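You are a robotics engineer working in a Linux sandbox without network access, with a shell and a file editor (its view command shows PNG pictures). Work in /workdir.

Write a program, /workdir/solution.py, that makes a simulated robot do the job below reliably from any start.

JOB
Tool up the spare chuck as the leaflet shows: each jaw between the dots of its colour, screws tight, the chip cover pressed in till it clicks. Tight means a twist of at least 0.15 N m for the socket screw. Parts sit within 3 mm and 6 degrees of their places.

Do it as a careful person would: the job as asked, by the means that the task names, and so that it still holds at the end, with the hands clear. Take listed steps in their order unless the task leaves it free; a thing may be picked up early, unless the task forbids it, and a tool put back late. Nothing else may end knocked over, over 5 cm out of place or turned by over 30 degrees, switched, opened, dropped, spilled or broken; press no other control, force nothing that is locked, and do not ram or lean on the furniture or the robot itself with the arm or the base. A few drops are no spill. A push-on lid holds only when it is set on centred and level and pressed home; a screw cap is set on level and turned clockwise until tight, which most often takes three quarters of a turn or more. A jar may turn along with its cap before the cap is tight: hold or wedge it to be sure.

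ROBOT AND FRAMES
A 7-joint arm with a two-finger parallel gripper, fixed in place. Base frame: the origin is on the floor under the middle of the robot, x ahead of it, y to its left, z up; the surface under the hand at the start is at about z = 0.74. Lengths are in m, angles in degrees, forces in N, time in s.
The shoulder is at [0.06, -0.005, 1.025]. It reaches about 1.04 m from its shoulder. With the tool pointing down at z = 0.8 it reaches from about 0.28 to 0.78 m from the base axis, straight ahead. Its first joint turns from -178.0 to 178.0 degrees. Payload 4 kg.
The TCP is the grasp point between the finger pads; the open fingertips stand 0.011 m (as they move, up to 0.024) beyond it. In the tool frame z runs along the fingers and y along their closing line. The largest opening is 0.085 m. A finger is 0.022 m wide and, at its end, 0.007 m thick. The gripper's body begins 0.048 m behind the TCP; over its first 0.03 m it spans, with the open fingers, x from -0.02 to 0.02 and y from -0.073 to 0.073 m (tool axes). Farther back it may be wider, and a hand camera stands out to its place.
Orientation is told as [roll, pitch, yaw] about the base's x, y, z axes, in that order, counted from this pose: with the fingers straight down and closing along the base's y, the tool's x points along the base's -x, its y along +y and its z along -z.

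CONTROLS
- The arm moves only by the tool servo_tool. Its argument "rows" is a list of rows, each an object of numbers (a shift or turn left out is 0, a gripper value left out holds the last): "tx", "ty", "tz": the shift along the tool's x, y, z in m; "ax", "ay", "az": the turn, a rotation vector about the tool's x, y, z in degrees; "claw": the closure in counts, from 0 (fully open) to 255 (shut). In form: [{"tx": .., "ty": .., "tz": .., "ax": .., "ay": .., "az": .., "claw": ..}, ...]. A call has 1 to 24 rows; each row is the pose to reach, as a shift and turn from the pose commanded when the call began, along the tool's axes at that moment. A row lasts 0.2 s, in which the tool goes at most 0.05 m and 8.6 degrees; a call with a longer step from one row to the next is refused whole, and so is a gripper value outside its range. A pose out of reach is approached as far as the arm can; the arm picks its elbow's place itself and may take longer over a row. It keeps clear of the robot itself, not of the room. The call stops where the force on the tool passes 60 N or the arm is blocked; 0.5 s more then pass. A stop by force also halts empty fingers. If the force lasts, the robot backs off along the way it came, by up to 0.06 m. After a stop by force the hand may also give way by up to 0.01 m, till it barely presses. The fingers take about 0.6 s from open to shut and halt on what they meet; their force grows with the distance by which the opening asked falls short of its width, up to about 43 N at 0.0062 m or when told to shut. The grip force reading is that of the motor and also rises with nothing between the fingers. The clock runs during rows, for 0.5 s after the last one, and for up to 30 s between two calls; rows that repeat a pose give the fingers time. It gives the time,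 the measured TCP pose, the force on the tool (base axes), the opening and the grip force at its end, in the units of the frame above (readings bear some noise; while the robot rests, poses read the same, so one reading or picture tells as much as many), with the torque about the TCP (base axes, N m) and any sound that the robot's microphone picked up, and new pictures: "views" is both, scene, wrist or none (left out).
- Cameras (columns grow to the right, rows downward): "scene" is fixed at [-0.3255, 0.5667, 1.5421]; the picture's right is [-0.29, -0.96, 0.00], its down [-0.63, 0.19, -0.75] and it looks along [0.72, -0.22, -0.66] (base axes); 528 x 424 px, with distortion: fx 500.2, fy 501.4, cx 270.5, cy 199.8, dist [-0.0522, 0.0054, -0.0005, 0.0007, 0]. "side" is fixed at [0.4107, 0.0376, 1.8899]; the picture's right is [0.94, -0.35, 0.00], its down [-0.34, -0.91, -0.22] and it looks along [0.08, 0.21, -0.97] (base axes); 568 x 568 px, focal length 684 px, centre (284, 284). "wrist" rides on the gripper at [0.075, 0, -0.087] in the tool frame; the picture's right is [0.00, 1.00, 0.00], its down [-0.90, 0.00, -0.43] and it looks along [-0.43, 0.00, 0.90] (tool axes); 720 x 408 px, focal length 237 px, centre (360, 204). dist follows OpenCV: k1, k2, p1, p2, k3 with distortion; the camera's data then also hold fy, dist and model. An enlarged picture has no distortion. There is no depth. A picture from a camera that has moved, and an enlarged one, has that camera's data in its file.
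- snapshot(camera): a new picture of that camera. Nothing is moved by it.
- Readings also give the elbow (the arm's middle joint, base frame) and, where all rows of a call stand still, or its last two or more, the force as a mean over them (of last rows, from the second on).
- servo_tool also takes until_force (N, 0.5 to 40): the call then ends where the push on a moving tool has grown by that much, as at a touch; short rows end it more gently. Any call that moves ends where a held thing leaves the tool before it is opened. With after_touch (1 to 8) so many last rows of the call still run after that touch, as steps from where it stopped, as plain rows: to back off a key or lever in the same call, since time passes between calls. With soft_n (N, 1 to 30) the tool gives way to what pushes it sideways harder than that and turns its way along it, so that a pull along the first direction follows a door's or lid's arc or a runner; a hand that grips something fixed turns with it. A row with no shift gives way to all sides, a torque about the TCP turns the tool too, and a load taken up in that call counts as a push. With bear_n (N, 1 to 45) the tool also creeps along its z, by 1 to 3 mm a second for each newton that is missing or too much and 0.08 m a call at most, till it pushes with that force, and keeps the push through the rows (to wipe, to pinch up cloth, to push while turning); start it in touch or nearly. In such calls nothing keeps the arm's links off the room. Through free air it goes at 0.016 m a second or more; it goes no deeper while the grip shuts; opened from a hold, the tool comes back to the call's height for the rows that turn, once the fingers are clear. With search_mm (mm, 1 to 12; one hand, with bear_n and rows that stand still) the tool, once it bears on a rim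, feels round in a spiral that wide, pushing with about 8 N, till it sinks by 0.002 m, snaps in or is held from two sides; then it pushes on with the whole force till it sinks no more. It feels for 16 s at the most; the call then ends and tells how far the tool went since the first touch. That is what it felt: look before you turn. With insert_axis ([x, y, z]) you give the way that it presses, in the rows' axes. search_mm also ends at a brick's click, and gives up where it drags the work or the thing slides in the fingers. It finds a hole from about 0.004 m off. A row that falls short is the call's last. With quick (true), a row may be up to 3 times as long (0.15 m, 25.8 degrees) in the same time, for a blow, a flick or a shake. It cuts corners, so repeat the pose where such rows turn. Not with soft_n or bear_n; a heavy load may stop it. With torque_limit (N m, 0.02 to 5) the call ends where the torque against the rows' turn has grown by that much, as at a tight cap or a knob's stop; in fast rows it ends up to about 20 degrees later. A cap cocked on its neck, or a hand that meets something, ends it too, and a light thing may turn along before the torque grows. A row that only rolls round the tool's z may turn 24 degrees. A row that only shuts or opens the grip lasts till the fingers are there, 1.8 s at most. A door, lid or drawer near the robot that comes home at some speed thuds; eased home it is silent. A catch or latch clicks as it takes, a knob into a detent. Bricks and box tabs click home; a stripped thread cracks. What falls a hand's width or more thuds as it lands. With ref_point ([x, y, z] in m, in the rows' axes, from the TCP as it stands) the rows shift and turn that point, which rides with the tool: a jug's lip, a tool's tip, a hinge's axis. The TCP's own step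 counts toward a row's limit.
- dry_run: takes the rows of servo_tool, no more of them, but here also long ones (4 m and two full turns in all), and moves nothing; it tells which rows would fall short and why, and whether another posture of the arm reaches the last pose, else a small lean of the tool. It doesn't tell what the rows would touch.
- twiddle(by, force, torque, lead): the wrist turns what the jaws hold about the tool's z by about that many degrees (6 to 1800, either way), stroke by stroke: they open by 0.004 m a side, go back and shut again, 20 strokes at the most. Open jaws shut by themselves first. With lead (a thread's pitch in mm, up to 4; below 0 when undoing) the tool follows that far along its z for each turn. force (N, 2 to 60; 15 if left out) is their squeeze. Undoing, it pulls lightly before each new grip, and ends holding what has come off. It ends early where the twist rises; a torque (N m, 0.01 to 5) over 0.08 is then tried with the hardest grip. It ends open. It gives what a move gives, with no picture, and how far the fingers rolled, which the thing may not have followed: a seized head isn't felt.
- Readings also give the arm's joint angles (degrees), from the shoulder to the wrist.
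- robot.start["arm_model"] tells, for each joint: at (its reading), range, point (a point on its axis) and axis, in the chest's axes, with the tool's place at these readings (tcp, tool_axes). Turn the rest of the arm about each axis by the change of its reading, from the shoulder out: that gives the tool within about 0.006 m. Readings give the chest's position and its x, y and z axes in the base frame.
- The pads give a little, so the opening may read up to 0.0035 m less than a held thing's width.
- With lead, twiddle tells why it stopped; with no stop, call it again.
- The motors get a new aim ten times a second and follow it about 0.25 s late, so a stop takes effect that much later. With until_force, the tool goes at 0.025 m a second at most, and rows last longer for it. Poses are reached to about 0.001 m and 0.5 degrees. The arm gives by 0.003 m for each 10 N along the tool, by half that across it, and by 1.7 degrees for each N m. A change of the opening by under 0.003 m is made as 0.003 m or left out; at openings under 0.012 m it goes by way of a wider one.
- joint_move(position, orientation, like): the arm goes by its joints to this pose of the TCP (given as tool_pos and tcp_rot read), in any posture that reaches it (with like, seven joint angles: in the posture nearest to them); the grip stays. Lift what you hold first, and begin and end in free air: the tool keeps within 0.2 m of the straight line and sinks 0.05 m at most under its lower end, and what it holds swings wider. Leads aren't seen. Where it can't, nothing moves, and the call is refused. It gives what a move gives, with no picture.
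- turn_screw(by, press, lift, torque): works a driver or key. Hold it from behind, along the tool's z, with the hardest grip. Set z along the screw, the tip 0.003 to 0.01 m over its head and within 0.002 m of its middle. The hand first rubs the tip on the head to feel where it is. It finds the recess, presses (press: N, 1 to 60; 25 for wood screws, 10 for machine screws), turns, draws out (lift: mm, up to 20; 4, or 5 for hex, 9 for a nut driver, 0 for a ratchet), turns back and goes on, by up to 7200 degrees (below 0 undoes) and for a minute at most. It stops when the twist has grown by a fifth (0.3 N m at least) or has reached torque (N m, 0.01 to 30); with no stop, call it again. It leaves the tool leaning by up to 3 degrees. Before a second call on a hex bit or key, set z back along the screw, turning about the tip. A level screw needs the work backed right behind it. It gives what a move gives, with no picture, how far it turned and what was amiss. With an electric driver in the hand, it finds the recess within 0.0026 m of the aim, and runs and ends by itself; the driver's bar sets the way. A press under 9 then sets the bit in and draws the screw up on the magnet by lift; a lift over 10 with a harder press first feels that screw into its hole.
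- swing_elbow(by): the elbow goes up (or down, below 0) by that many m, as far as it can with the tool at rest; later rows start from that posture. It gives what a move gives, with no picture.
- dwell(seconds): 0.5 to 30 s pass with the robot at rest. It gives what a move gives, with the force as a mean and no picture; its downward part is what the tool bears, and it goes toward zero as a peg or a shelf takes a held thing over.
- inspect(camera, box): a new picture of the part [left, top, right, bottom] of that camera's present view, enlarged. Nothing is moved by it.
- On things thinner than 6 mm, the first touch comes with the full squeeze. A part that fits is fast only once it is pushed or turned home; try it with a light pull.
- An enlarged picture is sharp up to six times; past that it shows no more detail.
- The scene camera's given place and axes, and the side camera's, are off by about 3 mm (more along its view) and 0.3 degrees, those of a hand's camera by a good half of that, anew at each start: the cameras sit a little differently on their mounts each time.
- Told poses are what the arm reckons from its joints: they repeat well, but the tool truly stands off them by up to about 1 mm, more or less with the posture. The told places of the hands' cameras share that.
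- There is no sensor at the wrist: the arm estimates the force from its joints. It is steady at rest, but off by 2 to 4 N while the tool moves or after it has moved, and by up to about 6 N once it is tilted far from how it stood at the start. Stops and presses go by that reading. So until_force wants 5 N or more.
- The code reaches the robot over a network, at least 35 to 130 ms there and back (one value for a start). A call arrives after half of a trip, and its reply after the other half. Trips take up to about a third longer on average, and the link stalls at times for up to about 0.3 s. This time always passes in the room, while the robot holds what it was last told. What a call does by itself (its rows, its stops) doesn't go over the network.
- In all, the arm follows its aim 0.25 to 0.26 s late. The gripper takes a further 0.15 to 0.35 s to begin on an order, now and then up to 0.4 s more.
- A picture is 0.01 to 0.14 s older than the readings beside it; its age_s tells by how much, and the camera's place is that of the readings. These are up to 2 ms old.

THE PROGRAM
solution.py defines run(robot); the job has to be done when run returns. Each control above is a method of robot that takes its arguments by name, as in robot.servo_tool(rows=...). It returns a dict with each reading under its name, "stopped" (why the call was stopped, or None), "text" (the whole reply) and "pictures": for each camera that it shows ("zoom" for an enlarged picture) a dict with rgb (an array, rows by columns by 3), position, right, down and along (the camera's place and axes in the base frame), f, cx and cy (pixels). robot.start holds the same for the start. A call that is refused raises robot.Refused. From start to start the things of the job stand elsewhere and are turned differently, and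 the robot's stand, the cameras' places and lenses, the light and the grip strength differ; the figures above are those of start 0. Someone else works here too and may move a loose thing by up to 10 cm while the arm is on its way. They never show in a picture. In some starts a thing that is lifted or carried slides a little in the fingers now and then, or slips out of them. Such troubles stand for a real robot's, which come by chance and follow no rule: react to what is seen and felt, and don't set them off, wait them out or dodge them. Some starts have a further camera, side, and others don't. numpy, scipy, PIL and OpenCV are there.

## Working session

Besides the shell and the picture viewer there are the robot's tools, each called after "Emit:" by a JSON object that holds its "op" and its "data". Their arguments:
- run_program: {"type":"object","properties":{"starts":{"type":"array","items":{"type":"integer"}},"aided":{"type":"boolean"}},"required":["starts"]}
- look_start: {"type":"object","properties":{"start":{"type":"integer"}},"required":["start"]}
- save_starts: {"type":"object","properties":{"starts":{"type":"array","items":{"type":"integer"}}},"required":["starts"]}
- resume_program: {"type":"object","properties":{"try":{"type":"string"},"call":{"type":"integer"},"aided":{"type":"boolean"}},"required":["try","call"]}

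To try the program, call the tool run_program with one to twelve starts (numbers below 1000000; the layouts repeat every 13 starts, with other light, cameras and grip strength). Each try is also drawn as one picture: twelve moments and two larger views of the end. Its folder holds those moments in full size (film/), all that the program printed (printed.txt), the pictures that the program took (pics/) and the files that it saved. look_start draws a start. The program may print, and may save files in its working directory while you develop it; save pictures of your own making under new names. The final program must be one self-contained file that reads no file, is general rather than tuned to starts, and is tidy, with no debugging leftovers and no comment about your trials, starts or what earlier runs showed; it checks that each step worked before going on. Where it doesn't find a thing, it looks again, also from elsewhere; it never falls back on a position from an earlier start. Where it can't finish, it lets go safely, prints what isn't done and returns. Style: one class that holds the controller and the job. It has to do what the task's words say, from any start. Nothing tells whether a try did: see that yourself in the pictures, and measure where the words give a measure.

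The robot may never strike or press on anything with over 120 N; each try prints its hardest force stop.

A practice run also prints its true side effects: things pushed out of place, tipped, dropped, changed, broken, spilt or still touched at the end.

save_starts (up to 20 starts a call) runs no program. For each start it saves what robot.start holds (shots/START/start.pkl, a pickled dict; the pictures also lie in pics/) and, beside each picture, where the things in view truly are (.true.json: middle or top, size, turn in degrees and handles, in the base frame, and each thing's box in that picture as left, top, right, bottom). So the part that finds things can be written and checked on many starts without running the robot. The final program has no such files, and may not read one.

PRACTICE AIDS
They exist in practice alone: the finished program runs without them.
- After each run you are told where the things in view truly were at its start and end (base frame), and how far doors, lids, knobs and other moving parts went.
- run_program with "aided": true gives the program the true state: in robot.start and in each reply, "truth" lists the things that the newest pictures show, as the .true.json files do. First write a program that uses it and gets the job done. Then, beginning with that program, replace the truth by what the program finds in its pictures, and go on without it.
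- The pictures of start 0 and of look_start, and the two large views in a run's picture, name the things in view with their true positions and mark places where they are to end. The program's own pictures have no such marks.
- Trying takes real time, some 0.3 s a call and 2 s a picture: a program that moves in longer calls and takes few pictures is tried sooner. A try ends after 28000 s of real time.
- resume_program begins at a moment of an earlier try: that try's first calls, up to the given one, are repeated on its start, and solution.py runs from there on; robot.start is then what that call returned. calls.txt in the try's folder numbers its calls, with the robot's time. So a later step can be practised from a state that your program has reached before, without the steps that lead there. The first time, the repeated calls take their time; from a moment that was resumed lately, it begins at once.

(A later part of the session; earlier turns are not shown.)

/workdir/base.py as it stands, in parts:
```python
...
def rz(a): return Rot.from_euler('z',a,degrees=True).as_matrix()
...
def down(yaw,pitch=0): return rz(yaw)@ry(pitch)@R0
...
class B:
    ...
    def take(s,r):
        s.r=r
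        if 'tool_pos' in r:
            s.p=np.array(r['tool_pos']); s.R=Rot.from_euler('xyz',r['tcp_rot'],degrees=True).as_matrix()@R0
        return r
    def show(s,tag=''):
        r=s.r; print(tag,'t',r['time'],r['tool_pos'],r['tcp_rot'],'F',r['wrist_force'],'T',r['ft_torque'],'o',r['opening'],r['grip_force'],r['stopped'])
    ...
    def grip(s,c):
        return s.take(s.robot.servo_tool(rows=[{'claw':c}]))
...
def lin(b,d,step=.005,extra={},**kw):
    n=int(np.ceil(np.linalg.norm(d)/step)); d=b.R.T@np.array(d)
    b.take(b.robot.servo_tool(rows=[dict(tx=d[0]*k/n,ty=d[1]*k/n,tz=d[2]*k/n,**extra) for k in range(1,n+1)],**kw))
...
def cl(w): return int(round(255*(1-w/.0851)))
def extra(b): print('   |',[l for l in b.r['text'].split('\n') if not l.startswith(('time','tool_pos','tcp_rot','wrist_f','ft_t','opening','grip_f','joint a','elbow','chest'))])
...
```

```bash
cd /workdir; grep -h real runs/*_start1??/printed.txt; cat runs/*_start101/printed.txt | cut -c1-200; grep -h noise runs/*_start102/printed.txt
```

```text
real 1798302113.8613172 1798302232.7180016 67.8
real 1798301978.784123 1798302159.3834088 60.8
real 1798301981.0988302 1798302171.597676 68.4
real 1798302045.1302266 1798302197.7978892 66.0
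real 1798301978.7821054 1798302166.8092864 66.7
real 1798302105.3357067 1798302229.6398282 68.6
real 1798302040.2328207 1798302194.0775065 65.4
real 1798301980.816049 1798302168.6266072 65.1
real 1798302040.9691937 1798302196.1190896 61.8
real 1798302111.5924976 1798302227.588276 63.2
real 1798302116.8743565 1798302228.2005017 63.4
real 1798302032.2901454 1798302189.439669 62.4
aim [0.50757285 0.17131461 0.78      ] 20.945028650372105
tr [-145.  -95.  -82.   14.  -62.   19.  -20.] [-27.2  58.5   1.1] 5.7 None
tr [-159.  -89. -112.   -1.  -46.   11.   25.] [-0.2  0.6 -0.5] 7.5 None
tr [-160.  -89. -112.   -2.  -46.   11.   24.] [ 0.2 -1.5  0.4] 9.5 None
tr [-160.  -88. -115.   -1.  -44.   10.   24.] [-0.8  0.3 -0.1] 10.8 None
tr [-161.  -88. -116.   -2.  -43.   10.   23.] [ 0.4 -0.2  0.1] 12.2 None
tr [-161.  -86. -119.   -1.  -41.    9.   23.] [ 0.9 -0.1  0.2] 14.2 None
tr [-161.  -86. -120.   -2.  -40.    9.   22.] [-1.   0.9 -0.1] 15.7 None
tr [-168. -125. -125.   -1.  -48.    8.   18.] [-0.8  1.   0.5] 18.5 None
tr [-139.  -59. -114.   -1.  -39.   13.   42.] [-0.4  0.   0.2] 21.1 None
tr [-162. -103. -131.   -1.  -39.    9.   24.] [ 0.  -0.5 -1.5] 22.9 None
tr [-144.  -77. -113.   -1.  -45.   17.   42.] [0.  0.8 0.6] 25.4 None
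tr [-162.  -95. -137.   -1.  -33.    7.   23.] [ 0.6 -0.6  0.1] 28.0 None
tr [-153.  -82. -127.   -1.  -38.   10.   32.] [-0.1  0.1 -0.3] 29.8 None
tr [-148.  -78. -119.   -1.  -42.   14.   38.] [ 0.1  0.1 -0.5] 31.7 None
tr [-159. -108. -119.   -1.  -49.   14.   28.] [ 0.3 -0.7  0.9] 33.4 None
tr [-149.  -81. -118.   -1.  -43.   15.   37.] [-0.7  0.9 -0.5] 35.0 None
tr [-155.  -88. -127.   -2.  -39.   11.   31.] [ 0.7 -0.2 -0.2] 36.9 None
tr [-171. -125. -132.   -1.  -42.    6.   15.] [-0.2 -0.6  0.4] 38.6 None
tr [-170. -127. -127.   -1.  -47.    8.   16.] [ 0.3 -0.3  0.8] 39.7 None
tr [-166. -122. -122.   -1.  -50.   10.   20.] [-0.5  0.5  0.2] 41.6 None
tr [-144.  -85. -101.   -1.  -52.   21.   43.] [ 1.  -0.7 -1.2] 44.6 None
noise 0 1 {} [[-0.6, -1.6, -0.0], [-0.1, 0.1, -0.1], [0.0, -0.0, 0.1], [0.0, 0.0, 0.0]]
noise 0.0003 1 {} [[0.5, 0.5, 0.2], [0.3, -0.1, -0.0], [-0.3, 0.0, -0.1], [0.4, 0.1, 0.1]]
noise 0.001 1 {} [[-1.1, -0.1, -0.0], [0.9, 0.1, 0.0], [-0.9, -0.1, -0.0], [0.9, 0.1, 0.0]]
noise 0.01 1 {} [[-0.7, -0.2, 0.7], [0.5, 0.2, -0.2], [0.1, -0.3, -0.4], [-0.0, 0.1, 0.0]]
noise 0.01 5 {} [[0.3, -0.6, 0.1], [0.0, 0.7, -0.3], [-0.3, -0.5, -0.1], [0.3, 0.6, 0.6]]
noise 0.004 2 {'until_force': 10} [[-0.3, 0.2, -0.2], [-0.2, -0.7, -0.7], [-0.2, 0.6, 0.2], [0.7, -0.1, 0.2]]
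real 1798302113.8613172 1798302232.7180016 67.8
noise 0 1 {} [[0.4, -1.5, -0.1], [-0.1, 0.1, -0.1], [-0.0, -0.0, 0.1], [0.0, 0.0, 0.0]]
noise 0.0003 1 {} [[-0.3, 0.0, 0.0], [0.3, 0.0, 0.0], [-0.3, 0.0, 0.0], [0.3, 0.0, 0.0]]
noise 0.001 1 {} [[0.2, 0.6, 0.3], [-0.2, -0.3, -0.4], [0.2, 0.4, 0.4], [-0.4, -0.3, -0.1]]
noise 0.01 1 {} [[-0.2, 0.2, -0.2], [-0.1, -0.4, -0.7], [0.7, 0.2, 0.6], [-0.2, -0.1, 0.1]]
noise 0.01 5 {} [[-0.7, 0.3, 0.3], [0.4, -0.2, -0.7], [0.1, -0.6, 0.6], [0.5, 0.5, -0.8]]
noise 0.004 2 {'until_force': 10} [[-0.2, -0.2, 0.1], [-0.4, 0.2, 0.3], [0.3, -0.1, 0.0], [-0.1, -0.1, -0.1]]
```

```bash
cd /workdir
cat base.py > solution.py; cat >> solution.py <<'E'
def run(robot):
    import sys; sys.stdout=open('out.txt','w',buffering=1)
    b=B(robot); b.verbose=False
    C=np.array([.50193,.3611,.81]); A=C+rz(45)@[.066,0,0]
    z=b.p[2]+.0003
    def pose(a,z): R=down(-135-a); return np.array([A[0],A[1],z])+R@[.007,0,0],R
    def row(a,z,**k):
        p,R=pose(a,z); return dict(zip(('tx','ty','tz','ax','ay','az'),map(float,np.r_[b.R.T@(p-b.p),Rot.from_matrix(b.R.T@R).as_rotvec(degrees=True)])),**k)
    def arc(a0,a1,z0,z1,step):
        n=int(np.ceil(abs(a1-a0)/step)); return [row(a0+(a1-a0)*k/n,z0+(z1-z0)*k/n) for k in range(1,n+1)]
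    def tr():
        r=robot.inspect(camera='wrist',box=[280,200,440,290]); print([(t['centre'],t['yaw'],t['tilt'],{k:v for k,v in t.items() if k not in('name','centre','yaw','tilt','size','box','foot_top_z')}) for t in r['truth'] if t['name']=='socket screw' and t['centre'][2]>.8])
    a=0
    for k in range(36):
        dz=.00125*(35-a)/360
        b.take(robot.servo_tool(rows=arc(a,35,z,z-dz,8),torque_limit=.15)); z-=dz; b.show('turn %d'%k)
        if k<2 or b.r['stopped']: b.extra()
        if k<4 or k%6==0 or b.r['stopped']: tr()
        if b.r['stopped']: break
        try:
            b.take(robot.servo_tool(rows=[row(35,z,claw=cl(.0175))]+arc(35,-35,z,z,23.9)+[row(-35,z),row(-35,z,claw=255)]))
        except robot.Refused as e:
            if k==0: print(e)
            b.grip(cl(.0175)); b.take(robot.servo_tool(rows=arc(35,-35,z,z,23.9),quick=True)); b.grip(255)
        if k<3: b.show('   back')
        a=-35
E
```

```text
(no output)
```

Emit:
{"op": "resume_program", "data": {"try": "006_start0", "call": 89, "aided": true}}

```text
start 0: the program ran to its end; ended at 120 s after 14 calls; force stops 0; side effects: jaw screw is still touched; picture: runs/008_start0/film.png
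truly, at the start (base frame, m): jaw key middle [0.259, 0.334, 0.748], turned 35.0 degrees; top jaw middle [0.32, 0.439, 0.758], turned 67.0 degrees; stop post middle [0.772, 0.071, 0.765], turned -73.0 degrees; jaw key middle [0.532, 0.49, 0.748], turned 172.0 degrees; top jaw middle [0.337, 0.628, 0.758], turned 34.0 degrees; stop post middle [0.51, 0.042, 0.765], turned 150.0 degrees; jaw key middle [0.319, 0.309, 0.748], turned 139.0 degrees; top jaw middle [0.288, 0.73, 0.758], turned 172.0 degrees; stop post middle [0.622, -0.013, 0.765], turned -53.0 degrees; socket screw middle [0.395, 0.216, 0.745], turned 88.0 degrees; socket screw middle [0.484, 0.232, 0.745], turned -83.0 degrees; socket screw middle [0.626, 0.057, 0.762], turned -45.0 degrees; chip cover middle [0.443, 0.562, 0.755], turned -66.0 degrees; t-handle hex key middle [0.698, 0.268, 0.803], turned -26.0 degrees; chuck parts holder middle [0.611, 0.115, 0.75], turned -45.0 degrees; hex key holder middle [0.698, 0.268, 0.76], turned -26.0 degrees
truly, at the end (base frame, m): jaw key middle [0.53, 0.389, 0.821], turned 45.0 degrees; top jaw middle [0.54, 0.398, 0.838], turned 45.0 degrees; stop post middle [0.772, 0.071, 0.765], turned -73.0 degrees; jaw key middle [0.532, 0.49, 0.748], turned 172.0 degrees; top jaw middle [0.337, 0.628, 0.758], turned 34.0 degrees; stop post middle [0.51, 0.042, 0.765], turned 150.0 degrees; jaw key middle [0.319, 0.309, 0.748], turned 139.0 degrees; top jaw middle [0.288, 0.73, 0.758], turned 172.0 degrees; stop post middle [0.622, -0.013, 0.765], turned -53.0 degrees; socket screw middle [0.395, 0.216, 0.745], turned 88.0 degrees; socket screw middle [0.484, 0.232, 0.745], turned -83.0 degrees; socket screw middle [0.549, 0.407, 0.836], turned -164.0 degrees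; chip cover middle [0.502, 0.361, 0.817], turned -51.0 degrees; leaflet middle [0.631, 0.598, 0.873], turned -42.0 degrees; t-handle hex key middle [0.698, 0.268, 0.803], turned -26.0 degrees; hex key holder middle [0.698, 0.268, 0.76], turned -26.0 degrees
```

```bash
cd /workdir; d=$(ls -d runs/* | tail -1); cut -c1-250 $d/out.txt | sed 's/ None$//'
```

```text
turn 0 t 105.8 [0.5556, 0.4088, 0.869] [0.0, -0.1, -170.0] F [0.1, -1.4, 5.9] T [0.18, 0.14, 0.08] o 0.0133 42.4
   | ["joints allow a turn about the tool's z of: [170.0, -220.0]"]
[([0.549, 0.407, 0.836], -83.0, 0, {})]
row 2 steps farther than a row can; nothing moved
   back t 110.8 [0.55, 0.4149, 0.866] [0.3, -0.1, -100.1] F [2.4, 1.2, 0.7] T [0.12, 0.06, 0.11] o 0.0129 42.8
turn 1 t 114.0 [0.5558, 0.4092, 0.8659] [-0.2, 0.1, -169.9] F [4.6, -0.3, -7.7] T [0.15, 0.36, 0.11] o 0.0129 43.0
   | ["joints allow a turn about the tool's z of: [160.0, -230.0]"]
[([0.549, 0.407, 0.836], -152.0, 0, {})]
   back t 118.4 [0.5499, 0.4141, 0.8724] [0.0, -0.2, -99.9] F [4.1, 0.2, 0.4] T [0.09, 0.13, 0.0] o 0.0129 43.1
turn 2 t 119.5 [0.5513, 0.4138, 0.8727] [-0.1, -0.2, -112.2] F [0.1, 0.7, 0.6] T [-0.13, 0.05, 0.12] o 0.0129 42.8 stopped in row 3: the torque grew by the amount asked; the commanded pose is now the measured one
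   | ["joints allow a turn about the tool's z of: [200.0, -170.0]", 'stopped in row 3: the torque grew by the amount asked; the commanded pose is now the measured one']
[([0.549, 0.407, 0.836], -164.0, 0, {})]
```

```bash
cd /workdir; cat base.py > solution.py; cat >> solution.py <<'E'
def run(robot):
    import sys; sys.stdout=open('out.txt','w',buffering=1)
    b=B(robot); b.verbose=False
    C=np.array([.50193,.3611,.81]); A=C+rz(45)@[.066,0,0]
    z=b.p[2]-.0005; aim=[b.p+[0,0,-.0046],b.R]
    def pose(a,z): R=down(-135-a); return np.array([A[0],A[1],z])+R@[.007,0,0],R
    def send(P,claw=None,**kw):
        rows=[dict(zip(('tx','ty','tz','ax','ay','az'),map(float,np.r_[aim[1].T@(p-aim[0]),Rot.from_matrix(aim[1].T@R).as_rotvec(degrees=True)]))) for p,R in P]
        for k,c in (claw or {}).items(): rows[k]['claw']=c
        b.take(robot.servo_tool(rows=rows,**kw)); aim[:]=(b.p,b.R) if b.r['stopped'] else P[-1]
    def arc(a0,a1,z0,z1,step):
        n=int(np.ceil(abs(a1-a0)/step)); return [pose(a0+(a1-a0)*k/n,z0+(z1-z0)*k/n) for k in range(1,n+1)]
    def tr():
        r=robot.inspect(camera='wrist',box=[280,200,440,290]); print([(t['centre'],t['yaw'],t['tilt']) for t in r['truth'] if t['name'] in('socket screw','top jaw') and t['centre'][2]>.8])
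    a=0
    for k in range(34):
        dz=.00125*(35-a)/360
        send(arc(a,35,z,z-dz,12 if k else 8),torque_limit=.7,quick=k>0); z=max(z-dz,.8632); r=b.r
        print(k,r['time'],r['tool_pos'][2],r['tcp_rot'][2],r['wrist_force'],r['ft_torque'][2],r['opening'],(r['stopped'] or '')[:40],[l for l in r['text'].split('\n') if 'heard' in l] or '')
        if k%8==0 or k>23 or b.r['stopped']: tr()
        if b.r['stopped']: break
        send([pose(35,z)]+arc(35,-35,z,z,24)+[pose(-35,z)]*2,{0:cl(.0175),-1:255},quick=True)
        if k%8==0: b.show('   back')
        a=-35
    b.grip(cl(.02)); b.lin([0,0,.04],.01); tr()
E
```

```text
(no output)
```

Emit:
{"op": "resume_program", "data": {"try": "006_start0", "call": 89, "aided": true}}

```text
start 0: the program ran to its end; ended at 283 s after 84 calls; force stops 0; side effects: none; picture: runs/009_start0/film.png
truly, at the start (base frame, m): jaw key middle [0.259, 0.334, 0.748], turned 35.0 degrees; top jaw middle [0.32, 0.439, 0.758], turned 67.0 degrees; stop post middle [0.772, 0.071, 0.765], turned -73.0 degrees; jaw key middle [0.532, 0.49, 0.748], turned 172.0 degrees; top jaw middle [0.337, 0.628, 0.758], turned 34.0 degrees; stop post middle [0.51, 0.042, 0.765], turned 150.0 degrees; jaw key middle [0.319, 0.309, 0.748], turned 139.0 degrees; top jaw middle [0.288, 0.73, 0.758], turned 172.0 degrees; stop post middle [0.622, -0.013, 0.765], turned -53.0 degrees; socket screw middle [0.395, 0.216, 0.745], turned 88.0 degrees; socket screw middle [0.484, 0.232, 0.745], turned -83.0 degrees; socket screw middle [0.626, 0.057, 0.762], turned -45.0 degrees; chip cover middle [0.443, 0.562, 0.755], turned -66.0 degrees; t-handle hex key middle [0.698, 0.268, 0.803], turned -26.0 degrees; chuck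 parts holder middle [0.611, 0.115, 0.75], turned -45.0 degrees; hex key holder middle [0.698, 0.268, 0.76], turned -26.0 degrees
truly, at the end (base frame, m): top jaw middle [0.54, 0.398, 0.838], turned 45.0 degrees; stop post middle [0.772, 0.071, 0.765], turned -73.0 degrees; jaw key middle [0.532, 0.49, 0.748], turned 172.0 degrees; top jaw middle [0.337, 0.628, 0.758], turned 34.0 degrees; stop post middle [0.51, 0.042, 0.765], turned 150.0 degrees; jaw key middle [0.319, 0.309, 0.748], turned 139.0 degrees; top jaw middle [0.288, 0.73, 0.758], turned 172.0 degrees; stop post middle [0.622, -0.013, 0.765], turned -53.0 degrees; socket screw middle [0.395, 0.216, 0.745], turned 88.0 degrees; socket screw middle [0.484, 0.232, 0.745], turned -83.0 degrees; socket screw middle [0.549, 0.407, 0.829], turned -171.0 degrees; chip cover middle [0.502, 0.361, 0.817], turned -51.0 degrees; leaflet middle [0.631, 0.598, 0.873], turned -42.0 degrees; t-handle hex key middle [0.698, 0.268, 0.803], turned -26.0 degrees; hex key holder middle [0.698, 0.268, 0.76], turned -26.0 degrees; chuck parts holder middle [0.611, 0.115, 0.75], turned -45.0 degrees
```

```bash
cd /workdir; d=$(ls -d runs/* | tail -1); cut -c1-250 $d/out.txt | sed 's/ None$//'
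```

```text
0 105.4 0.8691 -170.2 [0.5, -1.3, 0.9] -0.02 0.0133  
[([0.54, 0.398, 0.838], 45.0, 0), ([0.549, 0.407, 0.836], -83.0, 0)]
   back t 108.3 [0.55, 0.4153, 0.8688] [0.0, -0.2, -100.2] F [0.9, 0.2, -0.3] T [0.12, 0.11, 0.08] o 0.0129 42.8
1 110.0 0.8686 -170.2 [3.5, 0.4, -1.1] 0.07 0.0129  
2 115.4 0.8676 -170.3 [0.5, -0.9, 1.2] 0.0 0.0129  
3 120.3 0.869 -170.2 [2.8, 1.9, 0.3] 0.11 0.0133  
4 125.0 0.8683 -170.2 [-0.1, 0.1, 0.7] 0.22 0.0129  
5 130.0 0.8698 -170.2 [1.8, -0.2, 3.3] 0.22 0.0115  
6 134.9 0.8685 -170.4 [3.3, 0.3, 1.6] 0.14 0.0129  
7 140.0 0.8682 -170.3 [1.1, 0.8, 1.1] 0.19 0.0129  
8 145.7 0.8681 -170.2 [1.4, -0.6, 0.6] 0.09 0.0133  
[([0.54, 0.398, 0.838], 45.0, 0), ([0.549, 0.407, 0.834], 71.0, 0)]
   back t 148.9 [0.55, 0.4153, 0.8672] [0.2, 0.0, -100.1] F [0.5, 0.3, 1.0] T [0.15, -0.18, 0.13] o 0.0129 42.9
9 150.7 0.8669 -170.2 [3.5, -1.3, -0.8] 0.1 0.0129  
10 155.8 0.869 -170.6 [2.5, -1.0, 3.4] 0.04 0.0112  
11 160.7 0.8685 -170.6 [2.7, -0.1, 1.7] 0.14 0.0112  
12 165.5 0.8683 -170.4 [3.8, 0.3, 2.4] -0.04 0.0112  
13 170.4 0.8665 -170.3 [1.6, -3.0, 0.9] 0.2 0.0129  
14 175.7 0.8664 -170.4 [2.6, -1.2, -0.4] 0.24 0.0129  
15 181.1 0.866 -170.5 [2.7, -1.2, 0.0] 0.22 0.0133  
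16 186.1 0.8661 -170.6 [1.7, -2.6, 0.3] -0.08 0.0129  
[([0.54, 0.398, 0.838], 45.0, 0), ([0.549, 0.407, 0.832], -125.0, 0)]
   back t 189.4 [0.5499, 0.4162, 0.8671] [0.2, 0.0, -100.2] F [0.5, 1.8, 2.4] T [-0.13, -0.03, 0.08] o 0.0112 43.1
17 191.2 0.8673 -170.6 [4.3, -0.9, 2.3] 0.11 0.0112  
18 197.8 0.8653 -170.3 [3.8, 0.5, 0.8] 0.01 0.0129  
19 202.8 0.8652 -170.5 [3.2, -0.6, -0.1] -0.04 0.0129  
20 207.5 0.8654 -170.5 [3.0, -1.8, 0.7] 0.08 0.0133  
21 212.5 0.8647 -170.5 [3.1, -0.2, -0.5] -0.04 0.0129  
22 217.4 0.8659 -170.5 [4.4, -1.6, 3.9] 0.19 0.0112  
23 222.8 0.8658 -170.5 [2.7, -1.1, 3.3] 0.09 0.0112  
24 227.6 0.8654 -170.5 [4.6, -1.9, 4.7] -0.01 0.0112  
[([0.54, 0.398, 0.838], 45.0, 0), ([0.549, 0.407, 0.83], 40.0, 0)]
   back t 232.0 [0.55, 0.4152, 0.8638] [0.0, -0.1, -100.1] F [0.1, 0.4, 0.4] T [0.01, -0.07, 0.32] o 0.0129 42.3
25 233.8 0.8652 -170.2 [1.2, -2.9, 0.6] 0.08 0.0112  
[([0.54, 0.398, 0.838], 45.0, 0), ([0.549, 0.407, 0.83], -20.0, 0)]
26 239.4 0.8653 -170.4 [2.4, 0.5, 4.0] 0.01 0.0112  
[([0.54, 0.398, 0.838], 45.0, 0), ([0.549, 0.407, 0.83], -80.0, 0)]
27 244.2 0.8649 -170.1 [-0.6, 0.2, 0.2] -0.09 0.0112  
[([0.54, 0.398, 0.838], 45.0, 0), ([0.549, 0.407, 0.829], -140.0, 0)]
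28 249.6 0.8658 -171.0 [13.7, 2.9, 1.0] 0.11 0.0  
[([0.54, 0.398, 0.838], 45.0, 0), ([0.549, 0.407, 0.829], -170.0, 0)]
29 255.0 0.8658 -171.1 [15.9, 8.7, -0.5] 0.07 0.0  
[([0.54, 0.398, 0.838], 45.0, 0), ([0.549, 0.407, 0.829], -171.0, 0)]
30 260.4 0.8658 -171.1 [16.5, 6.3, 0.4] 0.18 0.0  
[([0.54, 0.398, 0.838], 45.0, 0), ([0.549, 0.407, 0.829], -171.0, 0)]
31 266.0 0.8655 -171.3 [16.5, 5.1, 1.5] 0.18 0.0  
[([0.54, 0.398, 0.838], 45.0, 0), ([0.549, 0.407, 0.829], -171.0, 0)]
32 271.5 0.866 -170.9 [14.8, 6.7, -0.2] -0.11 0.0  
[([0.54, 0.398, 0.838], 45.0, 0), ([0.549, 0.407, 0.829], -171.0, 0)]
   back t 275.2 [0.5499, 0.4154, 0.8647] [-0.1, -0.1, -99.9] F [-1.4, 0.0, 0.7] T [0.06, 0.13, 0.18] o 0.0129 42.7
33 276.9 0.8654 -171.1 [14.9, 6.8, 0.3] 0.21 0.0  
[([0.54, 0.398, 0.838], 45.0, 0), ([0.549, 0.407, 0.829], -171.0, 0)]
[([0.54, 0.398, 0.838], 45.0, 0), ([0.549, 0.407, 0.829], -171.0, 0)]
```

```bash
cd /workdir; ls; cat base.py; nproc; free -g
```

```text
base.py
exp1.py
fit0.py
meas.py
mont.py
pics
runs
shots
solution.py
start0
truth.py
import numpy as np, cv2, pickle
from scipy.spatial.transform import Rotation as Rot
R0=np.diag([-1.,1,-1])
CAM=np.array([0.075,0,-0.087])
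def rz(a): return Rot.from_euler('z',a,degrees=True).as_matrix()
def ry(a): return Rot.from_euler('y',a,degrees=True).as_matrix()
def rx(a): return Rot.from_euler('x',a,degrees=True).as_matrix()
def down(yaw,pitch=0): return rz(yaw)@ry(pitch)@R0
def proj(c,P):
    d=np.atleast_2d(P)-c['position']
    z=d@c['along']
    return np.stack([c['cx']+c['f']*(d@c['right'])/z,c['cy']+c['f']*(d@c['down'])/z],-1)
class B:
    def __init__(s,robot):
        s.robot=robot; s.log=[]; s.take(robot.start); s.cp,s.cR=s.p.copy(),s.R.copy()
        s.w=robot.start['pictures'].get('wrist')
    def take(s,r):
        s.r=r
        if 'tool_pos' in r:
            s.p=np.array(r['tool_pos']); s.R=Rot.from_euler('xyz',r['tcp_rot'],degrees=True).as_matrix()@R0
        return r
    def show(s,tag=''):
        r=s.r; print(tag,'t',r['time'],r['tool_pos'],r['tcp_rot'],'F',r['wrist_force'],'T',r['ft_torque'],'o',r['opening'],r['grip_force'],r['stopped'])
    def move(s,p,R=None,claw=None,step=.045,**kw):
        R=s.R if R is None else R
        p=np.array(p,float)
        while True:
            d=s.R.T@(p-s.p); w=Rot.from_matrix(s.R.T@R).as_rotvec(degrees=True)
            n=int(max(1,np.ceil(np.linalg.norm(d)/step),np.ceil(np.linalg.norm(w)/8)))
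            rows=[dict(zip(('tx','ty','tz','ax','ay','az'),map(float,np.r_[d,w]*(k+1)/n))) for k in range(min(n,24))]
            if claw is not None:
                for r in rows: r['claw']=claw
            s.take(s.robot.servo_tool(rows=rows,**kw))
            if n<=24 or s.r['stopped']: return s.r
    def grip(s,c):
        return s.take(s.robot.servo_tool(rows=[{'claw':c}]))
    def cam(s):
        a=np.radians(25.6)
        return dict(position=s.p+s.R@CAM,right=s.R@[0,1,0],down=s.R@[-np.cos(a),0,-np.sin(a)],along=s.R@[-np.sin(a),0,np.cos(a)],f=237.,cx=360.,cy=204.)
    def zoom(s,P,rad,tag=''):
        c=s.cam(); u,v=proj(c,P)[0]; h=max(34,237*rad/((P-c['position'])@c['along'])); w=h*720/408
        u=np.clip(u,w,720-w); v=np.clip(v,h,408-h)
        r=s.robot.inspect(camera='wrist',box=[int(u-w),int(v-h),int(u+w),int(v+h)])
        s.log.append(dict(tag=tag,pic=r['pictures']['zoom'],p=s.p,R=s.R,truth=r.get('truth')))
        return r['pictures']['zoom']
    def save(s): pickle.dump(s.log,open('log.pkl','wb'))
class Arm:
    def __init__(s,st):
        m=st['arm_model']; C=np.array(st['chest axes']).T; o=np.array(st['chest position'])
        s.at=np.array(m['at']); s.lim=np.array(m['range']); s.pt=np.array(m['point'])@C.T+o
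        s.ax=np.array(m['axis'])@C.T; s.ax/=np.linalg.norm(s.ax,axis=1)[:,None]
        s.tcp=C@m['tcp']+o; s.R=Rot.from_matrix(C@np.array(m['tool_axes']).T).as_matrix()
    def fk(s,q):
        q=np.atleast_2d(q); n=len(q); R=np.tile(np.eye(3),(n,1,1)); t=np.zeros((n,3)); P=[];A=[]
        for j in range(7):
            P.append(R@s.pt[j]+t); A.append(R@s.ax[j])
            R=R@Rot.from_rotvec(np.radians(q[:,j]-s.at[j])[:,None]*s.ax[j]).as_matrix(); t=P[-1]-R@s.pt[j]
        return R@s.tcp+t,R@s.R,np.stack(P,1),np.stack(A,1)
    def ik(s,p,R):
        p=np.atleast_2d(p); R=R.reshape(-1,3,3); w=p-R[:,:,2]*.31-s.pt[0]
        q=np.tile([0,35.,0,75,0,70,0],(len(p),1)); q[:,0]=np.degrees(np.arctan2(w[:,1],w[:,0]))
        for it in range(40):
            fp,fR,P,A=s.fk(q)
            e=np.c_[p-fp,.3*Rot.from_matrix(R@fR.transpose(0,2,1)).as_rotvec(),-.02*np.radians(q[:,2])]
            if it==0:
                M=fR.transpose(0,2,1)@R; q[:,6]-=np.degrees(np.arctan2(M[:,1,0]-M[:,0,1],M[:,0,0]+M[:,1,1])); continue
            J=np.concatenate([np.cross(A,fp[:,None]-P),.3*A,np.zeros((len(p),7,1))],2).transpose(0,2,1); J[:,6,2]=.02
            d=np.linalg.solve(J.transpose(0,2,1)@J+1e-4*np.eye(7),J.transpose(0,2,1)@e[...,None])[...,0]
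            q+=np.degrees(d*np.minimum(1,.3/np.maximum(np.abs(d).max(1,keepdims=True),1e-9)))
            q[:,6]=(q[:,6]+180)%360-180; q[:,3]=np.maximum(q[:,3],8)
        return q,np.linalg.norm(e[:,:6],axis=1)
def jmove(b,p,R):
    q,e=Arm(b.robot.start).ik(np.array(p),R)
    t=b.r['time']
    b.take(b.robot.joint_move(position=[float(v) for v in p],orientation=Rot.from_matrix(R@R0.T).as_euler('xyz',degrees=True).tolist(),like=np.clip(q[0],-174,174).tolist()))
    if b.verbose: print('jm',q[0].round(),e.round(4),b.r['joint angles'],round(b.r['time']-t,1),((b.p-p)*1000).round(1),Rot.from_matrix(b.R@R.T).as_rotvec(degrees=True).round(2))
B.jmove=jmove; B.verbose=True
def settle(b,t=.5): b.take(b.robot.dwell(seconds=t))
B.settle=settle
def exact(b,p,R=None,n=3,tol=.00015):
    R=b.R if R is None else R; o=[]
    for i in range(n):
        b.move(p,R); e=(b.p-p)*1000; a=Rot.from_matrix(b.R@R.T).as_rotvec(degrees=True); o.append((e.round(1).tolist(),a.round(1).tolist()))
        if np.linalg.norm(e)<tol*1000 and np.linalg.norm(a)<.15: break
    if b.verbose: print('  exact',o)
B.exact=exact
def lin(b,d,step=.005,extra={},**kw):
    n=int(np.ceil(np.linalg.norm(d)/step)); d=b.R.T@np.array(d)
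    b.take(b.robot.servo_tool(rows=[dict(tx=d[0]*k/n,ty=d[1]*k/n,tz=d[2]*k/n,**extra) for k in range(1,n+1)],**kw))
B.lin=lin
def tip(w): return .011+.93*(np.sqrt(.057**2-(w/2-.005)**2)-.043)
def cl(w): return int(round(255*(1-w/.0851)))
def extra(b): print('   |',[l for l in b.r['text'].split('\n') if not l.startswith(('time','tool_pos','tcp_rot','wrist_f','ft_t','opening','grip_f','joint a','elbow','chest'))])
B.extra=extra
def travel(b,p,R,quick=False,hold=0):
    q,e=Arm(b.robot.start).ik(np.array(p),R); q=q[0]; q0=np.array(b.r['joint angles'])
    M=b.R.T@R; tw=np.degrees(np.arctan2(M[1,0]-M[0,1],M[0,0]+M[1,1])); want=-(q[6]-q0[6]+q[0]-q0[0]); tw+=360*np.round((want-tw)/360)
    sw=Rot.from_matrix(M@rz(-tw)).as_rotvec(degrees=True); k=2.5 if quick else 1
    n=int(np.ceil(max(1,np.linalg.norm(p-b.p)/.047/k,np.hypot(tw,np.linalg.norm(sw))/8/k)))
    W=[(b.p+(p-b.p)*t,b.R@Rot.from_rotvec(sw*t,degrees=True).as_matrix()@rz(tw*t)) for t in np.arange(1,n+1)/n]+[(p,R)]*hold
    m=7 if quick else 20
    for i in range(0,len(W),m):
        rows=[dict(zip(('tx','ty','tz','ax','ay','az'),map(float,np.r_[b.R.T@(a-b.p),Rot.from_matrix(b.R.T@B_).as_rotvec(degrees=True)]))) for a,B_ in W[i:i+m]]
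        b.take(b.robot.servo_tool(rows=rows,quick=quick))
    print('tr',(np.array(b.r['joint angles'])-q).round(),((b.p-p)*1000).round(1),b.r['time'],b.r['stopped'])
B.travel=travel
2
               total        used        free      shared  buff/cache   available
Mem:               3           0           3           0           0           3
Swap:              0           0           0
```

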